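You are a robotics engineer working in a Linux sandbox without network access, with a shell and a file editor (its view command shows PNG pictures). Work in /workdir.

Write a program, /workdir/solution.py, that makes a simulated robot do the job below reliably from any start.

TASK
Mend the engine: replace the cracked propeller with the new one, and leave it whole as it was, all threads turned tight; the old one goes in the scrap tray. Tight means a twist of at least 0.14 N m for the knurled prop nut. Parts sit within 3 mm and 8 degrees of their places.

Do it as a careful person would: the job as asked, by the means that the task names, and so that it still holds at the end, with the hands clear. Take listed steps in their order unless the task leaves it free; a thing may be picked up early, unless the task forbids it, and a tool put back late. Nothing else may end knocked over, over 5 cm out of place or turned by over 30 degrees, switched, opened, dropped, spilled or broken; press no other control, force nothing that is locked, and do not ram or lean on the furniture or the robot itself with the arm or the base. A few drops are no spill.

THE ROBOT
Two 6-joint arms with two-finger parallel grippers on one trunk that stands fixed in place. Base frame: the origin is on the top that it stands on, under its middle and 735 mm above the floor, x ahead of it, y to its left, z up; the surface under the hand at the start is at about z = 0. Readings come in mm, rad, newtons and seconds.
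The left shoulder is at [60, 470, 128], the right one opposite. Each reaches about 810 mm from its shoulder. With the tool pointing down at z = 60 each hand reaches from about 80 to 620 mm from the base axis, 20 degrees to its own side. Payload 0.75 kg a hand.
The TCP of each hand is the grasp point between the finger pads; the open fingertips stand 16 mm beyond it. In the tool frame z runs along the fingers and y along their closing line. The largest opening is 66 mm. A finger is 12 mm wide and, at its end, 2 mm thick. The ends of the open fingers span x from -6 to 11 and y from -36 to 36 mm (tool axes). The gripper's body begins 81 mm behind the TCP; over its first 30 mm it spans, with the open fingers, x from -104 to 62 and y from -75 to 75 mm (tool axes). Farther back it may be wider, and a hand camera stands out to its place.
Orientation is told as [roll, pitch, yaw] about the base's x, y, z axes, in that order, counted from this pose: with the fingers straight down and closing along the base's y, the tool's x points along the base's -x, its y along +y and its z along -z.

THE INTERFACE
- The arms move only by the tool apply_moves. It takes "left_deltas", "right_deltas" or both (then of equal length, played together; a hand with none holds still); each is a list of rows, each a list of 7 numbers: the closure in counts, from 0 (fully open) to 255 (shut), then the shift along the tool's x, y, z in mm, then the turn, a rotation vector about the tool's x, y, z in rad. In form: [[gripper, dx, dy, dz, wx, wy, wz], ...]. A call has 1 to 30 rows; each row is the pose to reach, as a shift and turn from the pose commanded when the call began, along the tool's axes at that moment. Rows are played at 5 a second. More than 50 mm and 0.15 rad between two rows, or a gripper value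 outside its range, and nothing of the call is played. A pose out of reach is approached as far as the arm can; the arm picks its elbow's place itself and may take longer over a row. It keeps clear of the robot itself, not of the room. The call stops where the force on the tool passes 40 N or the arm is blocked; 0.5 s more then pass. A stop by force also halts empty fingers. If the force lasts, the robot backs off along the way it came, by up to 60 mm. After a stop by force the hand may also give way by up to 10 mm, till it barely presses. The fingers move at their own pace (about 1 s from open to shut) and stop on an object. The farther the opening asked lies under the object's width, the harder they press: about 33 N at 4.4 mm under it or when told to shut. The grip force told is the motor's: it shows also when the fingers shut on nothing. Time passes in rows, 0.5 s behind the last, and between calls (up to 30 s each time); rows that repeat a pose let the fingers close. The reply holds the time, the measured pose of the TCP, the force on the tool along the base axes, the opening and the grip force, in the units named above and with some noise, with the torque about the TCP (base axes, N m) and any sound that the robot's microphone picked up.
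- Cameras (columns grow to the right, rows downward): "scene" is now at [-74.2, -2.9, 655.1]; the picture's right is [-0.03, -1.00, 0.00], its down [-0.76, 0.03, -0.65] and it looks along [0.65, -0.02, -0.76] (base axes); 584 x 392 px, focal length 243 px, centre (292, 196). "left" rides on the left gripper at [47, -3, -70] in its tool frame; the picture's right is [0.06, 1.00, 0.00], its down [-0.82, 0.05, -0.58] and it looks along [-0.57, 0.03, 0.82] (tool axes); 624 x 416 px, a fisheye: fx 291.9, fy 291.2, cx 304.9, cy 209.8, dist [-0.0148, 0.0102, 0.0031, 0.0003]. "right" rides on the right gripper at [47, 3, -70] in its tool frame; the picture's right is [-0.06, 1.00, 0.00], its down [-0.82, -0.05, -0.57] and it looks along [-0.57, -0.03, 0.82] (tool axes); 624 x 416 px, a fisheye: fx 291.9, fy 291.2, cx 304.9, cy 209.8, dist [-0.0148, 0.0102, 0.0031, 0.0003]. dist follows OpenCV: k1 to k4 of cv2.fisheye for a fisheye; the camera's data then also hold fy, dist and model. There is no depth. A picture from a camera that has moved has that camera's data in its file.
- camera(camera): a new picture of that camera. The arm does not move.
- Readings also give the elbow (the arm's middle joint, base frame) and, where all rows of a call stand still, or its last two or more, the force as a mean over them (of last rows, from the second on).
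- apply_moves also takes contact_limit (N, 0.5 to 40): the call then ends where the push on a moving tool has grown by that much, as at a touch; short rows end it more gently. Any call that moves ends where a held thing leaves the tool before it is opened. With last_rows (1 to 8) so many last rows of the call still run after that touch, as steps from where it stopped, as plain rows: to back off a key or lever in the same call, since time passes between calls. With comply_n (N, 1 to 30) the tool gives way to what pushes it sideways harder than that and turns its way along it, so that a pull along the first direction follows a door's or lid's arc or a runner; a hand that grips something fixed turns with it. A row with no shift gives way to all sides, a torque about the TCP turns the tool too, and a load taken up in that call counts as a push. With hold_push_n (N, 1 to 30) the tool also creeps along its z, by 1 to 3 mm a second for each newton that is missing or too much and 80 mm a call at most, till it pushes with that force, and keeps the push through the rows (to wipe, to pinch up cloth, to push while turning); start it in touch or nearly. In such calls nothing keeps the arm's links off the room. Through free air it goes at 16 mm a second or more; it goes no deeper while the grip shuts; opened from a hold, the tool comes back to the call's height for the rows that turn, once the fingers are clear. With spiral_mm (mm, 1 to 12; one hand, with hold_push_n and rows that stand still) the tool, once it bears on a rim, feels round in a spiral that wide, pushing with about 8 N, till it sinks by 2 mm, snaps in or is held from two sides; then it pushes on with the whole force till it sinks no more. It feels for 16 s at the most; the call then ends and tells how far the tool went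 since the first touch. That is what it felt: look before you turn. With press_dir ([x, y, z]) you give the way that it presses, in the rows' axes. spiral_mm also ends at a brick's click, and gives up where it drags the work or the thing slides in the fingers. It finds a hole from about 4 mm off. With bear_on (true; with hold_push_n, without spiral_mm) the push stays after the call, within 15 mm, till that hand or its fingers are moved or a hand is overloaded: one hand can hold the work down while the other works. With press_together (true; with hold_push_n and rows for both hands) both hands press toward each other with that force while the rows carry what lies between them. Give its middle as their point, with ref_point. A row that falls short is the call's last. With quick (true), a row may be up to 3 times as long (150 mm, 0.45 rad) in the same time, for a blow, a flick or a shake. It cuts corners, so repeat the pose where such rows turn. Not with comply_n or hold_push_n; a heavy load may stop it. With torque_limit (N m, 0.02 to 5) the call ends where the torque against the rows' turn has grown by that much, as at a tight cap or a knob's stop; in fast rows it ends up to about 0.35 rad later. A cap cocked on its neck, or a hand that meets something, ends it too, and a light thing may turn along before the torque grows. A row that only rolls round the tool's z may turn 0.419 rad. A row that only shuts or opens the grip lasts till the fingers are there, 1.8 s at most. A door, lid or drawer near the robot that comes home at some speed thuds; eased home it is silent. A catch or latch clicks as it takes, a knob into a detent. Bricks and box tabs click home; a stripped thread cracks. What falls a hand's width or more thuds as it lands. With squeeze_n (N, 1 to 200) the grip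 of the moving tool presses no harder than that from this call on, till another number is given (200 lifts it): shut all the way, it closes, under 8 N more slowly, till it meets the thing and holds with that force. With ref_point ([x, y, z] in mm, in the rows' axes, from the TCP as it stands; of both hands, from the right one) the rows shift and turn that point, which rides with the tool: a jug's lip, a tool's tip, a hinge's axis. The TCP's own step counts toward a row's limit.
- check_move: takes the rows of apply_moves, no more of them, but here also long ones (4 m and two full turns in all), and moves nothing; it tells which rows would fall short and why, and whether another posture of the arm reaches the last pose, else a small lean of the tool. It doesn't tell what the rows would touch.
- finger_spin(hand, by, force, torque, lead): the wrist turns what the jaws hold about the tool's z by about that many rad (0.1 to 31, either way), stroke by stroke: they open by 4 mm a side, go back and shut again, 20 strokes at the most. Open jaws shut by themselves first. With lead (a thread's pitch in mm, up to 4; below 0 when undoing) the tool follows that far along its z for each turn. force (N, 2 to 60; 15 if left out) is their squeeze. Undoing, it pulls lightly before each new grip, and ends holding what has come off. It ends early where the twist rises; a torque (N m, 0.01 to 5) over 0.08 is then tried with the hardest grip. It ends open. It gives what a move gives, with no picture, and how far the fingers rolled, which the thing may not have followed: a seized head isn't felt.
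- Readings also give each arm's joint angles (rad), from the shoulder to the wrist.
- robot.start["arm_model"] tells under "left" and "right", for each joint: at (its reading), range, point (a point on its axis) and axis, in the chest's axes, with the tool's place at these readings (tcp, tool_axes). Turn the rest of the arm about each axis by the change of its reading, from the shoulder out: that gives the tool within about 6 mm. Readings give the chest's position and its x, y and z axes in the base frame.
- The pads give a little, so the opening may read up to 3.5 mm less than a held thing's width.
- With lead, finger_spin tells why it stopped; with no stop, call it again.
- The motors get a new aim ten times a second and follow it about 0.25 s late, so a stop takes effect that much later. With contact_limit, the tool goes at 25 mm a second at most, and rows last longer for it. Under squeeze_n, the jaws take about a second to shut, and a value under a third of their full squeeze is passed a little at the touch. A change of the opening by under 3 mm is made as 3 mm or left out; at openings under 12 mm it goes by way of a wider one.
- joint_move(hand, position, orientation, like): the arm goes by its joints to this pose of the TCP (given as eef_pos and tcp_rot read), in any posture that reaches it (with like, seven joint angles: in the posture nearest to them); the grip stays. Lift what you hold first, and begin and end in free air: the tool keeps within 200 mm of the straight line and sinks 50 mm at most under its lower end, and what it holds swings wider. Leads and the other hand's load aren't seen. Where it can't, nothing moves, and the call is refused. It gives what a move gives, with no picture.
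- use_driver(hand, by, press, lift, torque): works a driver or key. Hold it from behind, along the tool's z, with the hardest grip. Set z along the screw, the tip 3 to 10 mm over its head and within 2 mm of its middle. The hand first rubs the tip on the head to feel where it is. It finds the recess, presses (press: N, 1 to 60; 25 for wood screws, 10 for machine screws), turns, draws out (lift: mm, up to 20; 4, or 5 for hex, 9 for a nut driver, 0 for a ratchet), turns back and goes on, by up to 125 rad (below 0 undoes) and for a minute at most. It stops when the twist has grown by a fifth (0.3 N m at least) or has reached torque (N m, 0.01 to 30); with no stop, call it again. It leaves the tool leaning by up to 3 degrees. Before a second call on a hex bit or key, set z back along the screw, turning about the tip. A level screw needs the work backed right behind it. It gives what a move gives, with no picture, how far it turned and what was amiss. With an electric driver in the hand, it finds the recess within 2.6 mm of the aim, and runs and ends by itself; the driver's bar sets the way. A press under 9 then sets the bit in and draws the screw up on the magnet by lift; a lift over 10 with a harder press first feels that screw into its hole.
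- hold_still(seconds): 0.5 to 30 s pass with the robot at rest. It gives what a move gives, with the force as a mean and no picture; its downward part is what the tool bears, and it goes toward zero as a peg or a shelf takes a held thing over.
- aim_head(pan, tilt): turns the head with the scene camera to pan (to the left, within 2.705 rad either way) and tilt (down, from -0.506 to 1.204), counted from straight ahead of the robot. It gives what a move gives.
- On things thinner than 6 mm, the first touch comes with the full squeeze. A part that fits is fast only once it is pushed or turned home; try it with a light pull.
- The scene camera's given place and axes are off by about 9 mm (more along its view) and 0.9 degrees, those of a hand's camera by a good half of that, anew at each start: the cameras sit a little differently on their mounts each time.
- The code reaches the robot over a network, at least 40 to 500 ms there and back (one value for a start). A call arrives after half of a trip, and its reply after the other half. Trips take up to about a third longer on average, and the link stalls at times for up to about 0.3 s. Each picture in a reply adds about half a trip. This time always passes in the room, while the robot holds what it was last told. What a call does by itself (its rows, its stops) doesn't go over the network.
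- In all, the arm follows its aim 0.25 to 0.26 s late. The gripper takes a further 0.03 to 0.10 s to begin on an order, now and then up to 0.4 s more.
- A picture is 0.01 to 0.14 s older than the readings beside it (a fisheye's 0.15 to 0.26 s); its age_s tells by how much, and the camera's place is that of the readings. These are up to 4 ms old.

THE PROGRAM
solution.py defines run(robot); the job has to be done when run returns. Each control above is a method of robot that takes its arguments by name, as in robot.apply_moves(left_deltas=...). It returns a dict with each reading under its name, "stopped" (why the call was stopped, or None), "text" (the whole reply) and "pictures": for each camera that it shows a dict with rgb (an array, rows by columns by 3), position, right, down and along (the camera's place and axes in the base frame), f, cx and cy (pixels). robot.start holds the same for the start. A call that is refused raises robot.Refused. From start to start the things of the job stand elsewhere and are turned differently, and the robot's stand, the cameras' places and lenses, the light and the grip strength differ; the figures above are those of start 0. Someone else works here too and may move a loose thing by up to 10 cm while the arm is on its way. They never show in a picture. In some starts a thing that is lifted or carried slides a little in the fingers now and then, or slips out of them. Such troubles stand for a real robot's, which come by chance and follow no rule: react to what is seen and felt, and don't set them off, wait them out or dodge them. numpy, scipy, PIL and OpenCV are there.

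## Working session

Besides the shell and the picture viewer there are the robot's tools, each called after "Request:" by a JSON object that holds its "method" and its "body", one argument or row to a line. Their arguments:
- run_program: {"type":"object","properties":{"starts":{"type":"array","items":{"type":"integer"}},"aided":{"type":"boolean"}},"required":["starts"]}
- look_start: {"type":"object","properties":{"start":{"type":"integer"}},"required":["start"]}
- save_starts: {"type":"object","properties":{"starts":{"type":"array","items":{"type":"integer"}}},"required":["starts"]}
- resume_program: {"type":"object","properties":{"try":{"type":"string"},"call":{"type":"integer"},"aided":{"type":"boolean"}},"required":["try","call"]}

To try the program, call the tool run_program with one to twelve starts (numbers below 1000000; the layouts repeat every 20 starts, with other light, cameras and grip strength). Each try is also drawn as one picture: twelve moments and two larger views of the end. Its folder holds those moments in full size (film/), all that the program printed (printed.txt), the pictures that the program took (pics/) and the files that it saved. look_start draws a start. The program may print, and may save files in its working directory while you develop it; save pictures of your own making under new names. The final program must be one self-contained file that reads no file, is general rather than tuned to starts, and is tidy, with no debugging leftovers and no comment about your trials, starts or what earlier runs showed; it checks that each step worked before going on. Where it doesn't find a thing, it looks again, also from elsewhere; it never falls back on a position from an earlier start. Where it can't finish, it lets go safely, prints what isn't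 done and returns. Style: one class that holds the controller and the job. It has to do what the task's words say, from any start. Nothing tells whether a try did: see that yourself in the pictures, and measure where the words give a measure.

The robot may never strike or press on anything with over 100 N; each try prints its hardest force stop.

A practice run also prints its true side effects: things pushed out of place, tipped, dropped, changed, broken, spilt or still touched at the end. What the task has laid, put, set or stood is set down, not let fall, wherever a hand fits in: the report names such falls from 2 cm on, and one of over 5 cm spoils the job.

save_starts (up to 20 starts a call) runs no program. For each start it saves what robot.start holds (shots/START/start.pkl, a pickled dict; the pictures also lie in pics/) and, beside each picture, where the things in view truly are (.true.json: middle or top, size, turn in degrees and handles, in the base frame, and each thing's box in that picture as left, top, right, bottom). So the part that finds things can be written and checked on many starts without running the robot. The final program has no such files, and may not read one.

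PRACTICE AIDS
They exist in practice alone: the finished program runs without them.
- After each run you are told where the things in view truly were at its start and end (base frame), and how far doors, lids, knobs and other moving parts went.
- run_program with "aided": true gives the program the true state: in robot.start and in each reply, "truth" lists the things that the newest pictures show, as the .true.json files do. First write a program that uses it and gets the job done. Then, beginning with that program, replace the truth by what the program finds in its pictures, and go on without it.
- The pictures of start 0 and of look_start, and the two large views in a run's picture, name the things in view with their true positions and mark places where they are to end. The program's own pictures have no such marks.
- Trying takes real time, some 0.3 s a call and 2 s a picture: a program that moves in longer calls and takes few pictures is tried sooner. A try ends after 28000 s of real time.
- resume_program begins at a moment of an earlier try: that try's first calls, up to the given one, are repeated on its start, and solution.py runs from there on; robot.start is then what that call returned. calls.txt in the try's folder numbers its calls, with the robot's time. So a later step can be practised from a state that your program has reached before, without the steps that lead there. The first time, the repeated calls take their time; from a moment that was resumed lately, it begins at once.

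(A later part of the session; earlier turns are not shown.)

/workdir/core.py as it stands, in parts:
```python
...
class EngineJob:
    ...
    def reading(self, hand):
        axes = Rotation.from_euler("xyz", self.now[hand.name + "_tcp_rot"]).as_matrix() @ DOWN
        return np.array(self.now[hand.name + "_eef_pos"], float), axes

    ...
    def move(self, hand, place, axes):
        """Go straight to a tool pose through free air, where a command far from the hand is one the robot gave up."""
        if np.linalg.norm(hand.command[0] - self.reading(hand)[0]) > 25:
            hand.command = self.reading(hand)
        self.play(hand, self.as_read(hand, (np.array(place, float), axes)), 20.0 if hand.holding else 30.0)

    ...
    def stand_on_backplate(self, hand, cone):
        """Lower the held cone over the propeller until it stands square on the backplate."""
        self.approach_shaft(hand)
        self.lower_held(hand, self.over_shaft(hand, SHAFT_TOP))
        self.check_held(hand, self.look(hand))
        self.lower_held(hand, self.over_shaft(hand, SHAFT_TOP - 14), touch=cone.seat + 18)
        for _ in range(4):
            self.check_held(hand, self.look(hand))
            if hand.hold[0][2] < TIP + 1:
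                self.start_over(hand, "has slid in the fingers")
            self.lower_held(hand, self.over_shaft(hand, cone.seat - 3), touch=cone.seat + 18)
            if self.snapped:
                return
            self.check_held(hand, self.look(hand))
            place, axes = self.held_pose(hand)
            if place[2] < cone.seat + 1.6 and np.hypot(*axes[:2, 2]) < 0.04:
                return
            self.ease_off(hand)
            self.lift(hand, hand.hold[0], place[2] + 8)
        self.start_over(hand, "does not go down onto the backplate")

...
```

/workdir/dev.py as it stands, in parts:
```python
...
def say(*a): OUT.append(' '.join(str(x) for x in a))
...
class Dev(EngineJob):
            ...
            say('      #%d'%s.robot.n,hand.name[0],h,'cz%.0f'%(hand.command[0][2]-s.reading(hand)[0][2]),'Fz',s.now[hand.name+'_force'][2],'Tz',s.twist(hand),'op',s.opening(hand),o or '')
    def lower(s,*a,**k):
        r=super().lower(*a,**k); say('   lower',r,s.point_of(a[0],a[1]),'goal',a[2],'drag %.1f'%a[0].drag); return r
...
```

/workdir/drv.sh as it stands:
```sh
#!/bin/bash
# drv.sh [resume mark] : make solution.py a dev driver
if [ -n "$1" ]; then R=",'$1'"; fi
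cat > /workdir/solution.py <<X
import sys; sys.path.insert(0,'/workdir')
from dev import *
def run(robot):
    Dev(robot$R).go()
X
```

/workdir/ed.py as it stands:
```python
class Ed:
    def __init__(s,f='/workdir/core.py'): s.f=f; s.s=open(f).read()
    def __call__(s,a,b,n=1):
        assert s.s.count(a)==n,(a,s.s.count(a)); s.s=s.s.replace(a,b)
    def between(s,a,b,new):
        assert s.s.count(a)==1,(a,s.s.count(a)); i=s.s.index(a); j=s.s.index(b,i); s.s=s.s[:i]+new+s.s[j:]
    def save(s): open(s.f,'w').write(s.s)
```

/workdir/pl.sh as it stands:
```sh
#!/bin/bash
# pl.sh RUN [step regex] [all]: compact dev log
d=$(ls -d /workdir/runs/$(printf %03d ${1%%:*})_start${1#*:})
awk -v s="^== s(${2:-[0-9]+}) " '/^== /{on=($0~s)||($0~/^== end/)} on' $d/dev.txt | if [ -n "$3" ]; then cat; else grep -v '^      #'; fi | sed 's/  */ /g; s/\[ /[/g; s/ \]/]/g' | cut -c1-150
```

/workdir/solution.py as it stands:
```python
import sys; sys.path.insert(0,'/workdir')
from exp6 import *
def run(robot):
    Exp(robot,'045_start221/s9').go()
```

```bash
cd /workdir && ./pl.sh 50:221 9 all | grep -v 'stops so far' | awk '/OFFSET/{c++} c>=1' | cut -c1-120 | head -90
```

```text
 OFFSET (0, 3.0)
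 TRUE #761 spinner cone [-44. -3. 126. 1. 1.]
 #761 r [-44. -4.1 126.7] cz-3 Fz -3.3 Tz 0.0 op 54.6 
 #762 r [-43.3 -2.7 126.8] cz-4 Fz -2.9 Tz 0.01 op 54.6 
 TRUE #763 spinner cone [-42. -1. 125. 1. 1.]
 #763 r [-42.6 -1.4 125.9] cz-3 Fz -3.9 Tz -0.01 op 54.6 
 #764 r [-42.6 -1.3 125.8] cz-5 Fz 0.4 Tz -0.02 op 54.6 
 TRUE #765 spinner cone [-42. 0. 123. 1. 1.]
 #765 r [-41.9 -0.5 123.7] cz-5 Fz 3.3 Tz -0.04 op 54.6 
 TRUE #766 spinner cone [-42. 0. 121. 1. 1.]
 #766 r [-42. -0.6 121.5] cz-5 Fz 2.9 Tz 0.0 op 54.6 
 TRUE #767 spinner cone [-43. -1. 115. 1. 1.]
 #767 r [-43.1 -1.8 115.6] cz-1 Fz 2.8 Tz 0.0 op 54.6 
 TRUE #768 spinner cone [-42. -1. 112. 1. 1.]
 #768 r [-42.5 -1.6 113.1] cz-0 Fz 2.2 Tz -0.01 op 54.6 
 TRUE #769 spinner cone [-43. -1. 110. 1. 1.]
 #769 r [-42.9 -2. 110.5] cz0 Fz 2.2 Tz 0.02 op 54.6 
 TRUE #770 spinner cone [-43. -1. 108. 1. 1.]
 #770 r [-42.9 -2.4 108.3] cz1 Fz 4.1 Tz -0.02 op 54.6 
 #771 r [-42.7 -2.4 108.2] cz-1 Fz 1.0 Tz 0.03 op 54.6 
 #772 r [-42.7 -2.3 108.1] cz-3 Fz 8.5 Tz 0.0 op 54.6 
 lower False [-42.7 -2.3 108.1] goal [-42.7 -1.4 103.] drag 2.8
 view6 #773 r sure True sur [-0.3 0. -0.1] tool [-42.9 -0.7 129.3]
 held [1.6 -0.5 21.6] world [-42.6 -3. 107.7] y-1.3 tilt [-0.6 2.] 
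 #774 r [-42.6 -3. 107.7] cz-1 Fz -0.8 Tz 0.03 op 54.6 
 TRUE #775 spinner cone [-42. -1. 111. 1. 1.]
 #775 r [-42.7 -2.4 111.5] cz0 Fz -4.1 Tz 0.04 op 54.6 
 TRUE #776 spinner cone [-43. -1. 117. 1. 2.]
 #776 r [-42.8 -2.6 117.2] cz-0 Fz -3.6 Tz 0.03 op 54.6 
 view7 #777 r sure True sur [0.2 -0.1 -0.2] tool [-42.9 -0.5 138.6]
 held [1. -0.1 21.4] world [-43. -2. 117.3] y0.7 tilt [0. 0.5] 
 OFFSET (3.0, 0)
 #778 r [-42.9 -1.9 117.4] cz-3 Fz -1.6 Tz 0.0 op 54.6 
 TRUE #779 spinner cone [-40. -2. 113. 0. 1.]
 #779 r [-40.1 -2.6 113.7] cz-1 Fz 1.7 Tz -0.02 op 54.6 
 TRUE #780 spinner cone [-40. -2. 110. 0. 1.]
 #780 r [-39.9 -3.1 110.4] cz0 Fz 2.3 Tz -0.06 op 54.6 
 TRUE #781 spinner cone [-40. -3. 108. 0. 1.]
 #781 r [-40. -3.7 108.5] cz0 Fz 6.9 Tz 0.01 op 54.6 
 #782 r [-40.1 -3.7 108.5] cz-2 Fz 8.2 Tz 0.03 op 54.6 
 #783 r [-40.1 -3.7 108.4] cz-4 Fz 8.9 Tz 0.07 op 54.6 
 lower False [-40.1 -3.7 108.4] goal [-39.7 -4.4 103.] drag 2.5
 view8 #784 r sure True sur [-0.1 0.1 0.1] tool [-40. -2.3 129.9]
 held [0.9 -0.1 21.4] world [-40.1 -3.5 108.5] y0.4 tilt [-0. -0.5] 
 #785 r [-40.1 -3.5 108.6] cz-1 Fz -0.5 Tz 0.02 op 54.6 
 TRUE #786 spinner cone [-41. -4. 110. 0. 1.]
 #786 r [-40.8 -5.3 111.] cz2 Fz -3.4 Tz -0.02 op 54.6 
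 TRUE #787 spinner cone [-40. -4. 115. 0. 1.]
 #787 r [-40.7 -4.8 115.8] cz2 Fz -2.9 Tz 0.03 op 54.6 
 TRUE #788 spinner cone [-39. -3. 125. 0. 1.]
 #788 r [-39.7 -3.2 125.1] cz-3 Fz -3.4 Tz 0.02 op 54.6 
 view9 #789 r sure True sur [0. 0. -0.1] tool [-39.6 -2. 146.4]
 held [1. -0. 21.4] world [-39.7 -3.2 125.] y-0.7 tilt [-0. -0.4] 
 OFFSET (-2, -2)
 TRUE #790 spinner cone [-40. -4. 123. 0. 1.]
 #790 r [-40. -4.4 123.] cz-1 Fz 2.5 Tz -0.01 op 54.6 
 TRUE #791 spinner cone [-41. -6. 115. 0. 2.]
 #791 r [-41.5 -6.6 115.5] cz5 Fz 1.7 Tz -0.05 op 54.6 
 TRUE #792 spinner cone [-42. -6. 108. 1. 2.]
 #792 r [-42.3 -6.9 108.9] cz9 Fz 1.5 Tz -0.01 op 54.6 
 #793 r [-42.5 -7.1 108.9] cz7 Fz 2.5 Tz -0.02 op 54.6 
 #794 r [-42.5 -6.9 108.8] cz5 Fz 2.9 Tz 0.02 op 54.6 
 #795 r [-42.7 -6.9 108.7] cz3 Fz 4.0 Tz 0.0 op 54.6 
 #796 r [-42.7 -6.9 108.7] cz1 Fz 4.6 Tz -0.03 op 54.6 
 TRUE #797 spinner cone [-46. -5. 109. 1. 1.]
 #797 r [-45.5 -5.4 108.7] cz-1 Fz 7.6 Tz -0.09 op 54.6 
 lower False [-45.5 -5.4 108.7] goal [-44.7 -6.4 103.] drag 2.5
 view10 #798 r sure True sur [-0.1 -0.2 0.1] tool [-45.7 -4.4 130.1]
 held [1.7 -0.7 21.6] world [-45. -6.4 108.6] y-0.2 tilt [-1.3 1.4] 
 #799 r [-45.1 -6.4 108.6] cz1 Fz 1.8 Tz -0.02 op 54.6 
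 #800 r [-46.2 -7.2 109.6] cz5 Fz -5.5 Tz 0.02 op 54.6 
 TRUE #801 spinner cone [-50. -5. 118. 1. 1.]
 #801 r [-49.1 -6.2 117.6] cz2 Fz -3.1 Tz 0.03 op 54.6 
 view11 #802 r sure True sur [-0.2 0.1 0.1] tool [-49.8 -3.9 139.3]
 held [1.8 -0. 21.6] world [-49.9 -6.2 117.8] y2.3 tilt [-0.1 1.8] 
 TRUE #803 new propeller [-43. -5. 109. -1. 0.]
 TRUE #803 spinner cone [-47. -3. 118. 1. 0.]
 #803 r [-47.9 -3.6 118.1] cz-0 Fz 1.6 Tz -0.03 op 54.6 
 TRUE #804 spinner cone [-45. -3. 118. 0. 0.]
 #804 r [-45.5 -3.9 117.7] cz-2 Fz 0.6 Tz -0.03 op 54.6 
 TRUE #805 spinner cone [-43. -4. 114. -1. 1.]
 #805 r [-43.7 -4.3 113.5] cz0 Fz 3.2 Tz 0.02 op 54.6 
 #806 r [-43.3 -4. 112.8] cz-1 Fz 2.7 Tz 0.03 op 54.6 
 TRUE #807 spinner cone [-43. -3. 112. -1. 1.]
 #807 r [-42.9 -3.6 112.4] cz-3 Fz 2.5 Tz 0.01 op 54.6 
 TRUE #808 spinner cone [-43. -4. 108. -1. 1.]
 #808 r [-43.2 -4.7 107.7] cz0 Fz 2.5 Tz -0.01 op 54.6 
 #809 r [-42.8 -4.7 107.3] cz-2 Fz 3.3 Tz 0.02 op 54.6 
 #810 r [-42.7 -4.7 107.1] cz-3 Fz 6.0 Tz 0.03 op 54.6 
 lower False [-42.7 -4.7 107.1] goal [-42.7 -4.4 103.] drag 2.5
```

```bash
cd /workdir && python3 - <<'X'
from ed import *
rep=Ed()
rep("cone.seat + 1.6 and","cone.seat + 1.4 and")
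rep.save()
X
python3 - <<'X'
s=open('/workdir/dev.py').read()
if 'RESYNC' not in s:
    s=s.replace("    def lower(s,*a,**k):","""    def move(s,hand,*a):
        d=np.linalg.norm(hand.command[0]-s.reading(hand)[0])
        if d>18: say('  RESYNC?',hand.name,'%.1f'%d)
        super().move(hand,*a)
    def press_until_snap(s,hand,point,most,give):
        say('  PRESS',most); super().press_until_snap(hand,point,most,give)
    def lower(s,*a,**k):""")
    open('/workdir/dev.py','w').write(s)
X
./drv.sh; cat summ.py
```

```text
import sys,glob,re
for d in sorted(glob.glob('/workdir/runs/%03d_*'%int(sys.argv[1])),key=lambda d:int(d.split('start')[1])):
    try: L=open(d+'/dev.txt').read().split('\n')
    except: print(d,'no log'); continue
    out=[]; st=''; last=''
    for l in L:
        m=re.search(r'(?:stand|see engine True) \[\s*(\S+)\s+(\S+)\s+\S+\s*\] y(\S+)',l)
        if m: st=tuple(map(float,m.groups()))
        if l.startswith('=='):
            if st and (not last or max(abs(a-b) for a,b in zip(st,last))>1.5): out.append('(%.0f,%.0f,%.0f°)'%st); last=st
            out.append(l.split()[1] if 'end' not in l else l[3:])
        elif 'FEEL' in l: out.append('FEEL')
        elif 'SETBACK' in l: out.append('<'+l.strip()[8:60]+'>')
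        elif '!!' in l and not re.search('pop|snap|torque grew',l): out.append(re.sub(' +',' ',l)[3:70])
        elif re.search(r'see .* False',l): out.append('miss:'+l.split()[1]+l.split()[2][:4])
    print(d.split('start')[1]+':',' '.join(out)[:int(sys.argv[2]) if len(sys.argv)>2 else 600])
```

Request:
{"method": "run_program", "body": {
  "starts": [228,229,230,231,232,233,234,235,236,237,238,239],
  "aided": true
}}

```text
start 228: the program ran to its end; ended at 1164 s after 818 calls; force stops 0; side effects: none; picture: runs/051_start228/film.png
truly, at the start (base frame, mm): engine stand middle [329.0, -30.0, 77.0], turned -89.0 degrees; new propeller middle [445.0, -248.0, 26.0], turned -89.0 degrees; spinner cone middle [331.0, -30.0, 140.0], turned -89.0 degrees; cracked propeller middle [331.0, -30.0, 115.0], turned -89.0 degrees; scrap tray top [456.0, 177.0, 16.0], turned -89.0 degrees; teal project board middle [371.0, -29.0, 14.0], turned -89.0 degrees; scrap tray middle [456.0, 177.0, 23.0], turned -89.0 degrees; engine leaflet middle [643.0, -10.0, 133.0], turned -91.0 degrees
truly, at the end (base frame, mm): engine stand middle [327.0, -34.0, 77.0], turned -89.0 degrees; new propeller middle [329.0, -34.0, 115.0], turned -88.0 degrees; spinner cone middle [329.0, -34.0, 140.0], turned -88.0 degrees; cracked propeller middle [459.0, 179.0, 22.0], turned -89.0 degrees; scrap tray top [459.0, 179.0, 16.0], turned -90.0 degrees; scrap tray middle [459.0, 179.0, 23.0], turned -90.0 degrees; teal project board middle [371.0, -29.0, 14.0], turned -89.0 degrees; engine leaflet middle [643.0, -10.0, 133.0], turned -91.0 degrees
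The engine is mended.

start 229: the program ran to its end; ended at 1030 s after 762 calls; force stops 0; side effects: none; picture: runs/051_start229/film.png
truly, at the start (base frame, mm): engine stand middle [329.0, -20.0, 77.0], turned -89.0 degrees; new propeller middle [445.0, -238.0, 26.0], turned -89.0 degrees; spinner cone middle [331.0, -20.0, 140.0], turned -89.0 degrees; cracked propeller middle [331.0, -20.0, 115.0], turned -89.0 degrees; scrap tray top [457.0, 187.0, 16.0], turned -89.0 degrees; teal project board middle [371.0, -20.0, 14.0], turned -89.0 degrees; scrap tray middle [457.0, 187.0, 23.0], turned -89.0 degrees; engine leaflet middle [643.0, -20.0, 133.0], turned -90.0 degrees
truly, at the end (base frame, mm): engine stand middle [326.0, -24.0, 77.0], turned -89.0 degrees; new propeller middle [328.0, -25.0, 115.0], turned -89.0 degrees; spinner cone middle [328.0, -24.0, 140.0], turned -89.0 degrees; cracked propeller middle [456.0, 187.0, 22.0], turned -83.0 degrees; scrap tray top [452.0, 188.0, 16.0], turned -89.0 degrees; scrap tray middle [452.0, 188.0, 23.0], turned -89.0 degrees; teal project board middle [371.0, -20.0, 14.0], turned -89.0 degrees; engine leaflet middle [643.0, -20.0, 133.0], turned -90.0 degrees
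The engine is mended.

start 230: the program ran to its end; ended at 1032 s after 759 calls; force stops 0; side effects: none; picture: runs/051_start230/film.png
truly, at the start (base frame, mm): engine stand middle [328.0, -20.0, 77.0], turned -90.0 degrees; new propeller middle [440.0, -240.0, 26.0], turned -90.0 degrees; spinner cone middle [330.0, -20.0, 140.0], turned -90.0 degrees; cracked propeller middle [330.0, -20.0, 115.0], turned -90.0 degrees; scrap tray top [460.0, 185.0, 16.0], turned -90.0 degrees; teal project board middle [370.0, -20.0, 14.0], turned -90.0 degrees; scrap tray middle [460.0, 185.0, 23.0], turned -90.0 degrees; engine leaflet middle [638.0, -37.0, 133.0], turned -91.0 degrees
truly, at the end (base frame, mm): engine stand middle [323.0, -28.0, 77.0], turned -90.0 degrees; new propeller middle [325.0, -27.0, 115.0], turned -90.0 degrees; spinner cone middle [325.0, -28.0, 140.0], turned -90.0 degrees; cracked propeller middle [461.0, 185.0, 22.0], turned -91.0 degrees; scrap tray top [461.0, 185.0, 16.0], turned -90.0 degrees; scrap tray middle [461.0, 185.0, 23.0], turned -90.0 degrees; teal project board middle [370.0, -20.0, 14.0], turned -90.0 degrees; engine leaflet middle [638.0, -37.0, 133.0], turned -91.0 degrees
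The engine is mended.

start 231: the program ran to its end; ended at 1097 s after 852 calls; force stops 0; side effects: none; picture: runs/051_start231/film.png
truly, at the start (base frame, mm): engine stand middle [328.0, -70.0, 77.0], turned -90.0 degrees; new propeller middle [440.0, -290.0, 26.0], turned -90.0 degrees; spinner cone middle [330.0, -70.0, 140.0], turned -90.0 degrees; cracked propeller middle [330.0, -70.0, 115.0], turned -90.0 degrees; scrap tray top [460.0, 135.0, 16.0], turned -90.0 degrees; teal project board middle [370.0, -70.0, 14.0], turned -90.0 degrees; scrap tray middle [460.0, 135.0, 23.0], turned -90.0 degrees; engine leaflet middle [638.0, -63.0, 133.0], turned -91.0 degrees
truly, at the end (base frame, mm): engine stand middle [325.0, -72.0, 77.0], turned -89.0 degrees; new propeller middle [328.0, -71.0, 115.0], turned -89.0 degrees; spinner cone middle [327.0, -72.0, 140.0], turned -89.0 degrees; cracked propeller middle [462.0, 136.0, 22.0], turned -90.0 degrees; scrap tray top [462.0, 135.0, 16.0], turned -90.0 degrees; scrap tray middle [462.0, 135.0, 23.0], turned -90.0 degrees; teal project board middle [370.0, -70.0, 14.0], turned -90.0 degrees; engine leaflet middle [638.0, -63.0, 133.0], turned -91.0 degrees; drone prop middle [296.0, 659.0, 219.0], turned -7.0 degrees
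Trying again: the prop nut has been moved
The engine is mended.

start 232: the program ran to its end; ended at 1241 s after 777 calls; force stops 0; side effects: none; picture: runs/051_start232/film.png
truly, at the start (base frame, mm): engine stand middle [282.0, -81.0, 77.0], turned -89.0 degrees; new propeller middle [397.0, -300.0, 26.0], turned -89.0 degrees; spinner cone middle [284.0, -81.0, 140.0], turned -89.0 degrees; cracked propeller middle [284.0, -81.0, 115.0], turned -89.0 degrees; scrap tray top [412.0, 125.0, 16.0], turned -89.0 degrees; teal project board middle [324.0, -81.0, 14.0], turned -89.0 degrees; scrap tray middle [412.0, 125.0, 23.0], turned -89.0 degrees; engine leaflet middle [593.0, -70.0, 133.0], turned -90.0 degrees
truly, at the end (base frame, mm): engine stand middle [282.0, -83.0, 77.0], turned -89.0 degrees; new propeller middle [284.0, -84.0, 115.0], turned -89.0 degrees; spinner cone middle [284.0, -83.0, 140.0], turned -89.0 degrees; cracked propeller middle [413.0, 126.0, 22.0], turned -89.0 degrees; scrap tray top [411.0, 126.0, 16.0], turned -89.0 degrees; scrap tray middle [411.0, 126.0, 23.0], turned -89.0 degrees; teal project board middle [324.0, -81.0, 14.0], turned -89.0 degrees; engine leaflet middle [593.0, -70.0, 133.0], turned -90.0 degrees
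The engine is mended.

start 233: the program ran to its end; ended at 827 s after 660 calls; force stops 0; side effects: none; picture: runs/051_start233/film.png
truly, at the start (base frame, mm): engine stand middle [328.0, -20.0, 77.0], turned -90.0 degrees; new propeller middle [440.0, -240.0, 26.0], turned -90.0 degrees; spinner cone middle [330.0, -20.0, 140.0], turned -90.0 degrees; cracked propeller middle [330.0, -20.0, 115.0], turned -90.0 degrees; scrap tray top [460.0, 185.0, 16.0], turned -90.0 degrees; teal project board middle [370.0, -20.0, 14.0], turned -90.0 degrees; scrap tray middle [460.0, 185.0, 23.0], turned -90.0 degrees; engine leaflet middle [641.0, -10.0, 133.0], turned -89.0 degrees
truly, at the end (base frame, mm): engine stand middle [326.0, -22.0, 77.0], turned -89.0 degrees; new propeller middle [328.0, -22.0, 115.0], turned -89.0 degrees; prop washer middle [328.0, -22.0, 124.0], turned -68.0 degrees; knurled prop nut middle [121.0, -169.0, 11.0], turned 45.0 degrees; spinner cone middle [291.0, -300.0, 46.0], turned -91.0 degrees; cracked propeller middle [459.0, 185.0, 22.0], turned -90.0 degrees; scrap tray top [458.0, 186.0, 16.0], turned -90.0 degrees; scrap tray middle [458.0, 186.0, 23.0], turned -90.0 degrees; teal project board middle [370.0, -20.0, 14.0], turned -90.0 degrees; engine leaflet middle [641.0, -10.0, 133.0], turned -89.0 degrees
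Trying again: the prop nut slipped out of the fingers
Trying again: the right hand is off its mark
Trying again: the right hand is off its mark
Trying again: the prop nut slipped out of the fingers
Stopped: the prop nut is not to be seen. Not done: put the nut on; tighten the nut; put the spinner cone on; take the hands away.

start 234: the program ran to its end; ended at 979 s after 778 calls; force stops 0; side effects: none; picture: runs/051_start234/film.png
truly, at the start (base frame, mm): engine stand middle [328.0, -20.0, 77.0], turned -90.0 degrees; new propeller middle [440.0, -240.0, 26.0], turned -90.0 degrees; spinner cone middle [330.0, -20.0, 140.0], turned -90.0 degrees; cracked propeller middle [330.0, -20.0, 115.0], turned -90.0 degrees; scrap tray top [460.0, 185.0, 16.0], turned -90.0 degrees; scrap tray middle [460.0, 185.0, 23.0], turned -90.0 degrees; teal project board middle [370.0, -20.0, 14.0], turned -90.0 degrees; engine leaflet middle [635.0, -2.0, 133.0], turned -90.0 degrees
truly, at the end (base frame, mm): engine stand middle [326.0, -24.0, 77.0], turned -91.0 degrees; new propeller middle [328.0, -25.0, 115.0], turned -91.0 degrees; spinner cone middle [328.0, -24.0, 140.0], turned -91.0 degrees; cracked propeller middle [457.0, 184.0, 22.0], turned -88.0 degrees; scrap tray top [453.0, 186.0, 16.0], turned -90.0 degrees; scrap tray middle [453.0, 186.0, 23.0], turned -90.0 degrees; teal project board middle [370.0, -20.0, 14.0], turned -90.0 degrees; engine leaflet middle [635.0, -2.0, 133.0], turned -90.0 degrees
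The engine is mended.

start 235: the program ran to its end; ended at 1115 s after 783 calls; force stops 0; side effects: none; picture: runs/051_start235/film.png
truly, at the start (base frame, mm): engine stand middle [328.0, -70.0, 77.0], turned -90.0 degrees; new propeller middle [440.0, -290.0, 26.0], turned -90.0 degrees; spinner cone middle [330.0, -70.0, 140.0], turned -90.0 degrees; cracked propeller middle [330.0, -70.0, 115.0], turned -90.0 degrees; scrap tray top [460.0, 135.0, 16.0], turned -90.0 degrees; teal project board middle [370.0, -70.0, 14.0], turned -90.0 degrees; scrap tray middle [460.0, 135.0, 23.0], turned -90.0 degrees; engine leaflet middle [640.0, -34.0, 133.0], turned -92.0 degrees
truly, at the end (base frame, mm): engine stand middle [326.0, -73.0, 77.0], turned -91.0 degrees; new propeller middle [329.0, -73.0, 115.0], turned -90.0 degrees; spinner cone middle [328.0, -73.0, 140.0], turned -90.0 degrees; cracked propeller middle [460.0, 135.0, 22.0], turned -90.0 degrees; scrap tray top [459.0, 136.0, 16.0], turned -90.0 degrees; scrap tray middle [459.0, 136.0, 23.0], turned -90.0 degrees; teal project board middle [370.0, -70.0, 14.0], turned -90.0 degrees; engine leaflet middle [640.0, -34.0, 133.0], turned -92.0 degrees
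The engine is mended.

start 236: the program ran to its end; ended at 1059 s after 803 calls; force stops 0; side effects: none; picture: runs/051_start236/film.png
truly, at the start (base frame, mm): engine stand middle [328.0, -20.0, 77.0], turned -90.0 degrees; new propeller middle [440.0, -240.0, 26.0], turned -90.0 degrees; spinner cone middle [330.0, -20.0, 140.0], turned -90.0 degrees; cracked propeller middle [330.0, -20.0, 115.0], turned -90.0 degrees; scrap tray top [460.0, 185.0, 16.0], turned -90.0 degrees; teal project board middle [370.0, -20.0, 14.0], turned -90.0 degrees; scrap tray middle [460.0, 185.0, 23.0], turned -90.0 degrees; engine leaflet middle [640.0, -28.0, 133.0], turned -92.0 degrees
truly, at the end (base frame, mm): engine stand middle [326.0, -23.0, 77.0], turned -90.0 degrees; new propeller middle [329.0, -22.0, 115.0], turned -89.0 degrees; prop washer middle [329.0, -22.0, 124.0], turned -89.0 degrees; knurled prop nut middle [400.0, -275.0, 23.0], turned 9.0 degrees; spinner cone middle [290.0, -300.0, 46.0], turned -90.0 degrees; cracked propeller middle [458.0, 187.0, 22.0], turned -90.0 degrees; scrap tray top [456.0, 187.0, 16.0], turned -90.0 degrees; scrap tray middle [456.0, 187.0, 23.0], turned -90.0 degrees; teal project board middle [370.0, -20.0, 14.0], turned -90.0 degrees; engine leaflet middle [640.0, -28.0, 133.0], turned -92.0 degrees
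Trying again: the prop nut slipped out of the fingers
Trying again: cannot get over the prop nut
Trying again: cannot get over the prop nut
Trying again: cannot get over the prop nut
Trying again: cannot get over the prop nut
Trying again: cannot get over the prop nut
Trying again: cannot get over the prop nut
Trying again: cannot get over the prop nut
Stopped: too many setbacks. Not done: put the nut on; tighten the nut; put the spinner cone on; take the hands away.

start 237: the program ran to its end; ended at 1066 s after 813 calls; force stops 0; side effects: none; picture: runs/051_start237/film.png
truly, at the start (base frame, mm): engine stand middle [328.0, -70.0, 77.0], turned -90.0 degrees; new propeller middle [440.0, -290.0, 26.0], turned -90.0 degrees; spinner cone middle [330.0, -70.0, 140.0], turned -90.0 degrees; cracked propeller middle [330.0, -70.0, 115.0], turned -90.0 degrees; scrap tray top [460.0, 135.0, 16.0], turned -90.0 degrees; teal project board middle [370.0, -70.0, 14.0], turned -90.0 degrees; scrap tray middle [460.0, 135.0, 23.0], turned -90.0 degrees; engine leaflet middle [634.0, -71.0, 133.0], turned -90.0 degrees
truly, at the end (base frame, mm): engine stand middle [327.0, -71.0, 77.0], turned -90.0 degrees; new propeller middle [329.0, -71.0, 115.0], turned -90.0 degrees; spinner cone middle [329.0, -71.0, 140.0], turned -90.0 degrees; cracked propeller middle [459.0, 136.0, 22.0], turned -90.0 degrees; scrap tray top [459.0, 136.0, 16.0], turned -90.0 degrees; scrap tray middle [459.0, 136.0, 23.0], turned -90.0 degrees; teal project board middle [370.0, -70.0, 14.0], turned -90.0 degrees; engine leaflet middle [634.0, -71.0, 133.0], turned -90.0 degrees; drone prop middle [296.0, 659.0, 219.0], turned -7.0 degrees
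The engine is mended.

start 238: the program ran to its end; ended at 1057 s after 799 calls; force stops 0; side effects: none; picture: runs/051_start238/film.png
truly, at the start (base frame, mm): engine stand middle [328.0, -20.0, 77.0], turned -90.0 degrees; new propeller middle [440.0, -240.0, 26.0], turned -90.0 degrees; spinner cone middle [330.0, -20.0, 140.0], turned -90.0 degrees; cracked propeller middle [330.0, -20.0, 115.0], turned -90.0 degrees; scrap tray top [460.0, 185.0, 16.0], turned -90.0 degrees; teal project board middle [370.0, -20.0, 14.0], turned -90.0 degrees; scrap tray middle [460.0, 185.0, 23.0], turned -90.0 degrees; engine leaflet middle [643.0, -20.0, 133.0], turned -90.0 degrees
truly, at the end (base frame, mm): engine stand middle [325.0, -27.0, 77.0], turned -92.0 degrees; new propeller middle [327.0, -27.0, 115.0], turned -93.0 degrees; spinner cone middle [327.0, -27.0, 140.0], turned -92.0 degrees; cracked propeller middle [459.0, 186.0, 22.0], turned -88.0 degrees; scrap tray top [454.0, 187.0, 16.0], turned -90.0 degrees; scrap tray middle [454.0, 187.0, 23.0], turned -90.0 degrees; teal project board middle [370.0, -20.0, 14.0], turned -90.0 degrees; engine leaflet middle [643.0, -20.0, 133.0], turned -90.0 degrees
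The engine is mended.

start 239: the program ran to its end; ended at 985 s after 830 calls; force stops 0; side effects: none; picture: runs/051_start239/film.png
truly, at the start (base frame, mm): engine stand middle [328.0, -20.0, 77.0], turned -90.0 degrees; new propeller middle [440.0, -240.0, 26.0], turned -90.0 degrees; spinner cone middle [330.0, -20.0, 140.0], turned -90.0 degrees; cracked propeller middle [330.0, -20.0, 115.0], turned -90.0 degrees; scrap tray top [460.0, 185.0, 16.0], turned -90.0 degrees; teal project board middle [370.0, -20.0, 14.0], turned -90.0 degrees; scrap tray middle [460.0, 185.0, 23.0], turned -90.0 degrees; engine leaflet middle [643.0, -20.0, 133.0], turned -90.0 degrees
truly, at the end (base frame, mm): engine stand middle [326.0, -21.0, 77.0], turned -90.0 degrees; new propeller middle [328.0, -21.0, 115.0], turned -89.0 degrees; prop washer middle [328.0, -21.0, 124.0], turned -89.0 degrees; knurled prop nut middle [456.0, -205.0, 23.0], turned -90.0 degrees; spinner cone middle [289.0, -300.0, 46.0], turned -90.0 degrees; cracked propeller middle [457.0, 187.0, 22.0], turned -90.0 degrees; scrap tray top [454.0, 187.0, 16.0], turned -90.0 degrees; teal project board middle [370.0, -20.0, 14.0], turned -90.0 degrees; scrap tray middle [454.0, 187.0, 23.0], turned -90.0 degrees; engine leaflet middle [643.0, -20.0, 133.0], turned -90.0 degrees
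Trying again: cannot get over the prop nut
Trying again: the fingers missed the prop nut
Trying again: cannot get over the prop nut
Trying again: cannot get over the prop nut
Trying again: cannot get over the prop nut
Trying again: cannot get over the prop nut
Trying again: cannot get over the prop nut
Trying again: cannot get over the prop nut
Stopped: too many setbacks. Not done: put the nut on; tighten the nut; put the spinner cone on; take the hands away.
```

```bash
cd /workdir && python3 summ.py 51 420; grep -h RESYNC runs/051_*/dev.txt | sort | uniq -c | head
```

```text
228: s0 (-40,-3,-0°) s1 (-40,-1,0°) s2 (-41,-3,0°) s3 s4 s5 s6 s7 s8 s9 s10 end #818 t1164 real 1425
229: s0 (-40,-3,0°) s1 (-40,-0,0°) s2 s3 (-41,-2,0°) s4 s5 s6 s7 s8 (-43,-5,-1°) s9 s10 end #762 t1030 real 1319
230: s0 (-40,-3,0°) s1 (-40,-0,1°) s2 (-43,-4,1°) s3 s4 s5 s6 (-43,-3,1°) s7 s8 (-45,-8,-0°) s9 s10 end #759 t1032 real 1307
231: s0 (-40,-3,-0°) s1 (-40,-0,0°) s2 (-42,-2,0°) s3 s4 s5 s6 s7 <the prop nut has been moved> s8 s9 s10 end #852 t1097 real 1367
232: s0 (-40,-3,-0°) s1 (-40,-1,0°) s2 s3 s4 s5 s6 s7 s8 (-40,-2,0°) s9 s10 end #777 t1240 real 1486
233: s0 (-40,-3,-0°) s1 (-40,-0,-0°) s2 (-42,-3,0°) s3 s4 s5 s6 s7  #575 stopped in row 9 (right hand): the held thing left the tool;  <the prop nut slipped out of the fingers> miss:propnut miss:propnut miss:propnut miss:propnut miss:propnut miss:propnut miss:propnut miss:propnut miss:propnut miss:propnut <the right hand is off its mark> <the right hand is off its mark> <the prop nut slipped out of the fingers> miss:propn
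234: s0 (-40,-3,-0°) s1 (-40,-0,0°) s2 s3 s4 s5 s6 s7 s8 (-42,-4,-1°) s9 s10 end #778 t980 real 1239
235: s0 (-40,-2,-0°) s1 (-40,-0,0°) s2 s3 s4 s5 s6 s7 s8 (-42,-3,-0°) s9 s10 end #783 t1115 real 1408
236: s0 (-40,-3,-0°) s1 (-40,-0,0°) s2 (-42,-3,0°) s3 s4 s5 s6 s7  #567 stopped in row 7 (right hand): the held thing left the tool;  <the prop nut slipped out of the fingers> miss:propnut miss:propnut miss:propnut miss:propnut miss:propnut miss:propnut miss:propnut miss:propnut miss:propnut <cannot get over the prop nut> miss:propnut miss:propnut miss:propnut miss:propnut miss:propnut <cannot get over the prop nut> miss:
237: s0 (-40,-3,0°) s1 (-40,-0,0°) s2 s3 s4 s5 s6 s7 s8 s9 s10 end #813 t1066 real 1340
238: s0 (-40,-3,-0°) s1 (-40,-1,0°) s2 s3 s4 s5 s6 s7 s8 (-43,-7,-2°) s9 s10 end #799 t1057 real 1365
239: s0 (-40,-3,0°) s1 (-40,-0,-0°) s2 (-41,-2,-0°) s3 s4 s5 s6 s7 miss:propnut miss:propnut miss:propnut miss:propnut miss:propnut miss:propnut miss:propnut miss:propnut miss:propnut miss:propnut <cannot get over the prop nut> miss:propnut <the fingers missed the prop nut> miss:propnut miss:propnut miss:propnut miss:propnut miss:propnut miss:propnut miss:propnut miss:propnut miss:propnut <cannot get over the prop nut> mi
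      1   RESYNC? right 79.1
```

```bash
cd /workdir && ./pl.sh 51:239 '2|7' all | grep -v 'stops so far' | grep -E 'TRUE.*nut|held|see prop|SETB|==|lower' | tail -60 | head -42 | cut -c1-120
```

```text
 see prop nut False [86.9 -185. 12.] y-0.3 
 see prop nut False [86.9 -185. 12.] y-0.3 
 see prop nut True [86.9 -185.2 12.] y-0.3 
 see prop nut False [86.9 -185.2 12.] y-0.3 
 see prop nut False [86.9 -185.2 12.] y-0.3 
 see prop nut True [87. -185.2 12.] y-0.3 
 see prop nut False [87. -185.2 12.] y-0.3 
 see prop nut False [87. -185.2 12.] y-0.3 
 see prop nut True [87.1 -185.1 12.] y-0.3 
 see prop nut False [87.1 -185.1 12.] y-0.3 
 see prop nut False [87.1 -185.1 12.] y-0.3 
 see prop nut True [86.9 -185.2 12.] y-0.3 
 SETBACK cannot get over the prop nut
 see prop nut False [86.9 -185.2 12.] y-0.3 
 see prop nut True [82.4 -184.4 12.] y-0.3 
 see prop nut False [82.4 -184.4 12.] y-0.3 
 see prop nut False [82.4 -184.4 12.] y-0.3 
 see prop nut True [86.8 -185.2 12.] y-0.3 
 see prop nut False [86.8 -185.2 12.] y-0.3 
 see prop nut False [86.8 -185.2 12.] y-0.3 
 see prop nut True [86.9 -185. 12.] y-0.3 
 see prop nut False [86.9 -185. 12.] y-0.3 
 see prop nut False [86.9 -185. 12.] y-0.3 
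 see prop nut True [86.7 -185.2 12.] y-0.3 
 see prop nut False [86.7 -185.2 12.] y-0.3 
 see prop nut True [82.4 -184.1 12.] y-0.3 
 SETBACK cannot get over the prop nut
 see prop nut False [82.4 -184.1 12.] y-0.3 
 see prop nut False [82.4 -184.1 12.] y-0.3 
 see prop nut True [86.7 -185.1 12.] y-0.3 
 see prop nut False [86.7 -185.1 12.] y-0.3 
 see prop nut False [86.7 -185.1 12.] y-0.3 
 see prop nut True [86.9 -185.1 12.] y-0.3 
 see prop nut False [86.9 -185.1 12.] y-0.3 
 see prop nut False [86.9 -185.1 12.] y-0.3 
 see prop nut True [86.9 -185.1 12.] y-0.3 
 see prop nut False [86.9 -185.1 12.] y-0.3 
 see prop nut False [86.9 -185.1 12.] y-0.3 
 see prop nut True [86.9 -185.1 12.] y-0.3 
 see prop nut False [86.9 -185.1 12.] y-0.3 
 see prop nut False [86.9 -185.1 12.] y-0.3 
 see prop nut True [86.8 -185.1 12.] y-0.3 
```

```bash
cd /workdir && cat vw.py mont.py; for s in 239 236 233; do echo == $s; ./pl.sh 51:$s '7' all | grep -v 'stops so far' | grep -E 'TRUE.*nut|held|see prop|SETB|==|lower|view' | awk '/TRUE.*nut/{t++; if(t>40||(t>3&&t%4)) next} {print}' | head -34 | cut -c1-105; done
```

```text
import sys
from dev import *
from mont import mont
def views(run):
    import glob
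    r,_,st=str(run).partition(':')
    return pickle.load(open(glob.glob(f'/workdir/runs/{int(r):03d}_start{st or "*"}/views.pkl')[0],'rb'))
def img(v,g=0.8,label=None):
    im=np.ascontiguousarray(np.uint8(255*(v.rgb[::-1,::-1,::-1]/255.)**g))
    return im
def rect(v,c,z,half=40,res=5,g=0.7):
    a=np.arange(-half*res,half*res+1)/res
    X,Yy=np.meshgrid(a,-a)
    P=np.stack([c[0]+X,c[1]+Yy,np.full_like(X,z)],-1)
    im=sample(v.rgb,project(v,P))
    return np.ascontiguousarray(np.uint8(255*(im[...,::-1]/255.)**g))
def ring(im,r,half=40,res=5,col=(0,255,0),c=(0,0)):
    for t in np.arange(0,6.28,0.2): cv2.circle(im,(int(round((half+c[0]+r*np.cos(t))*res)),int(round((half-c[1]-r*np.sin(t))*res))),1,col,-1)
    return im
if __name__=='__main__':
    V=views(sys.argv[1]); ids=eval(sys.argv[2]); sc=float(sys.argv[3]) if len(sys.argv)>3 else 1
    crop=eval(sys.argv[4]) if len(sys.argv)>4 else (0,0,624,416)
    ims=[]
    for i in ids:
        im=np.ascontiguousarray(img(V[i])[crop[1]:crop[3],crop[0]:crop[2]]); im=cv2.resize(im,None,fx=sc,fy=sc,interpolation=cv2.INTER_CUBIC if sc>1 else cv2.INTER_AREA); cv2.putText(im,str(i),(3,16),0,0.6,(0,255,255),2); ims.append(im)
    mont(ims,max(1,min(len(ims),1400//ims[0].shape[1])))
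import sys,cv2,numpy as np,glob
def mont(files,cols=2,scale=1.0,rot=True,out='/tmp/m.png',crop=None):
    ims=[]
    for f in files:
        im=cv2.imread(f) if isinstance(f,str) else f
        if isinstance(f,str) and rot and ('left' in f or 'right' in f): im=cv2.rotate(im,cv2.ROTATE_180)
        if crop: im=im[crop[1]:crop[3],crop[0]:crop[2]]
        im=cv2.resize(im,None,fx=scale,fy=scale,interpolation=cv2.INTER_CUBIC if scale>1 else cv2.INTER_AREA)
        if isinstance(f,str): cv2.putText(im,f.split('/')[-1][:-4],(3,14),0,0.5,(0,255,255),1)
        ims.append(im)
    H=max(i.shape[0] for i in ims);W=max(i.shape[1] for i in ims)
    ims=[cv2.copyMakeBorder(i,0,H-i.shape[0],0,W-i.shape[1],0) for i in ims]
    while len(ims)%cols: ims.append(ims[0]*0)
    cv2.imwrite(out,np.vstack([np.hstack(ims[i:i+cols]) for i in range(0,len(ims),cols)]))
if __name__=='__main__':
    import argparse
    a=argparse.ArgumentParser();a.add_argument('f',nargs='+');a.add_argument('-c',type=int,default=2);a.add_argument('-s',type=float,default=1);a.add_argument('-n',action='store_true');a.add_argument('-o',default='/tmp/m.png');a.add_argument('-x',type=int,nargs=4)
    a=a.parse_args();mont(a.f,a.c,a.s,not a.n,a.o,a.x)
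== 239
== s7 #518 t622 put the nut on
 view50 #523 r sure True sur [0.2 -0.3 0.4] tool [-0.6 -239.6 83.4]
 see prop nut False [-1.1 -240.4 12.] y-0.3 
 view51 #526 r sure True sur [0.6 -0.4 -0.5] tool [2.1 -282. 215.5]
 see prop nut False [-1.1 -240.4 12.] y-0.3 
 view52 #528 r sure True sur [-0.4 -0.1 0.3] tool [-32. -130.5 247.4]
 see prop nut True [87.8 -184.9 12.] y-0.3 
 view53 #531 r sure True sur [-0.3 0.6 -0.8] tool [87.2 -183.3 81.1]
 see prop nut False [87.8 -184.9 12.] y-0.3 
 view54 #534 r sure True sur [0.9 -0.1 -0.3] tool [90.3 -229.9 210.7]
 see prop nut False [87.8 -184.9 12.] y-0.3 
 view55 #536 r sure True sur [-0.1 -0. 1.2] tool [-29.9 -127.8 235.2]
 see prop nut True [87.6 -185. 12.] y-0.3 
 view56 #539 r sure True sur [-0.6 0.3 -1.2] tool [87.7 -183.6 82.8]
 see prop nut False [87.6 -185. 12.] y-0.3 
 view57 #542 r sure True sur [1. -0.3 0.] tool [91. -229.4 211.3]
 see prop nut False [87.6 -185. 12.] y-0.3 
 view58 #544 r sure True sur [-0.5 0.2 1.1] tool [-29.6 -129.8 236.3]
 see prop nut True [87.5 -184.9 12.] y-0.3 
 view59 #547 r sure True sur [-0.4 0. -0.8] tool [89. -182. 81.8]
 see prop nut False [87.5 -184.9 12.] y-0.3 
 view60 #550 r sure True sur [0.3 -0.2 -0.7] tool [91.5 -227.5 210.7]
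 see prop nut False [87.5 -184.9 12.] y-0.3 
 view61 #552 r sure True sur [-0.1 0.3 1.3] tool [-30. -127.9 237.6]
 see prop nut True [87.6 -185. 12.] y-0.3 
 view62 #555 r sure True sur [-0.3 0. -0.7] tool [88.6 -183.8 81.7]
 see prop nut False [87.6 -185. 12.] y-0.3 
 view63 #558 r sure True sur [0.7 -0.5 -0.3] tool [90.6 -229.4 211.]
 see prop nut False [87.6 -185. 12.] y-0.3 
 view64 #560 r sure True sur [-0.2 0.4 1.2] tool [-29.4 -128.7 235.2]
 see prop nut True [87.8 -185. 12.] y-0.3 
 SETBACK cannot get over the prop nut
 view65 #564 r sure True sur [-0.5 0.2 -1.2] tool [88.9 -182.6 82.6]
 see prop nut True [87.3 -183.9 12.] y-0.3 
== 236
== s7 #539 t720 put the nut on
 view50 #544 r sure True sur [0. 0.3 -0.3] tool [1.1 -236.9 82.5]
 see prop nut True [0.2 -239.5 12.] y0.7 
 lower True [0. -239.4 11.5] goal [0.2 -239.5 12.] drag 3.2
 view51 #558 r sure True sur [0. -0.1 0.1] tool [0. -239.6 30.6]
 see prop nut True [0.2 -239.6 12.] y0.7 
 TRUE #560 knurled prop nut [-2. -240. 12. -22. 0.]
 TRUE #561 knurled prop nut [-4. -242. 13. -22. 1.]
 TRUE #562 knurled prop nut [-3. -241. 15. -22. 1.]
 TRUE #563 knurled prop nut [-1. -240. 21. -22. 1.]
 view52 #566 r sure True sur [-0. -0.2 0.1] tool [0.3 -239.6 50.]
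 held [0.4 -0. 18.8] world [0.3 -240. 31.2] y0.2 tilt [-0.5 -0.2] 
 !! #567 stopped in row 7 (right hand): the held thing left the tool; the commanded pose is now the measu
 SETBACK the prop nut slipped out of the fingers
 view53 #578 r sure True sur [-0.1 -0.1 -0.2] tool [0.4 -238.2 198.]
 see prop nut False None 
 view54 #580 r sure True sur [0.1 -0.2 0.3] tool [-30.9 -130.6 245.4]
 see prop nut False None 
 view55 #582 r sure True sur [-0.1 0.4 -0.6] tool [59.6 -198.9 244.3]
 see prop nut False None 
 view56 #584 r sure True sur [0. -0.5 0.5] tool [-68.9 -258.9 243.3]
 see prop nut False None 
 view57 #586 r sure True sur [-0.2 0.7 0.2] tool [-39.1 -99.2 246.3]
 see prop nut True [31.5 -257. 12.] y-0.0 
 view58 #590 r sure True sur [0.1 -0.3 -0.2] tool [33.7 -256. 85.1]
 see prop nut False [31.5 -257. 12.] y-0.0 
 view59 #593 r sure True sur [-0.5 -0.3 -0.1] tool [34.4 -299.9 216.3]
 see prop nut True [30.2 -255.8 12.] y-0.0 
 view60 #596 r sure True sur [0.4 0. 0.1] tool [31.8 -253.5 83.8]
 see prop nut False [30.2 -255.8 12.] y-0.0 
 view61 #599 r sure True sur [0. 0.1 -0.1] tool [32.8 -297.9 215.7]
 see prop nut True [30.2 -255.3 12.] y-0.0 
 view62 #602 r sure True sur [-0. -0.1 0.1] tool [32.1 -254.3 83.9]
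 see prop nut False [30.2 -255.3 12.] y-0.0 
== 233
== s7 #546 t669 put the nut on
 view50 #551 r sure True sur [0.1 0.1 0.3] tool [3. -239.2 83.8]
 see prop nut True [0. -240.9 12.] y-0.3 
 lower True [0.3 -241. 12.4] goal [0. -240.9 12.] drag 2.8
 view51 #565 r sure True sur [-0.1 -0.2 0.] tool [0.1 -241.3 31.4]
 see prop nut True [-0. -240.8 12.] y-0.3 
 TRUE #567 knurled prop nut [-2. -242. 12. -25. 1.]
 TRUE #568 knurled prop nut [-4. -244. 12. -25. 2.]
 TRUE #569 knurled prop nut [-3. -243. 16. -25. 1.]
 TRUE #570 knurled prop nut [-2. -242. 19. -25. 1.]
 view52 #573 r sure True sur [0.1 0.2 0.1] tool [0.2 -241.1 48.1]
 held [-1. -0.2 18.7] world [0.3 -240. 29.4] y-0.3 tilt [-0.6 -1.9] 
 TRUE #575 knurled prop nut [-34. -314. 7. -4. 90.]
 !! #575 stopped in row 9 (right hand): the held thing left the tool; the commanded pose is now the measu
 SETBACK the prop nut slipped out of the fingers
 view53 #578 r sure True sur [-0.1 0.1 -0.3] tool [-29.5 -88.8 199.8]
 see prop nut False None 
 view54 #580 r sure True sur [-0.5 -0. -0.1] tool [-28.1 -128.5 237.8]
 see prop nut False None 
 view55 #582 r sure True sur [0.5 0.3 0.1] tool [58.7 -202.7 244.9]
 see prop nut False None 
 view56 #584 r sure True sur [0.6 -0.4 0.1] tool [-69.1 -261.2 242.]
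 see prop nut False None 
 view57 #586 r sure True sur [-1. 0.8 -0.6] tool [-40.1 -101.7 246.]
 see prop nut False None 
 view58 #588 r sure True sur [0.3 0.2 0.5] tool [-38.1 -248.5 243.1]
 see prop nut True [-31.8 -315.3 12.] y0.0 
 view59 #593 r sure True sur [0.4 -0.8 0.1] tool [-30.2 -315.1 83.6]
 see prop nut False [-31.8 -315.3 12.] y0.0 
 view60 #596 r sure True sur [-0.4 0.4 -0.5] tool [-34.7 -359.9 213.3]
 see prop nut False [-31.8 -315.3 12.] y0.0 
 view61 #598 r sure True sur [-0.1 -0.3 0.1] tool [-31.2 -133.1 246.1]
 see prop nut False [-31.8 -315.3 12.] y0.0 
 view62 #600 r sure True sur [0.5 0. 0.3] tool [59.9 -199.6 243.9]
```

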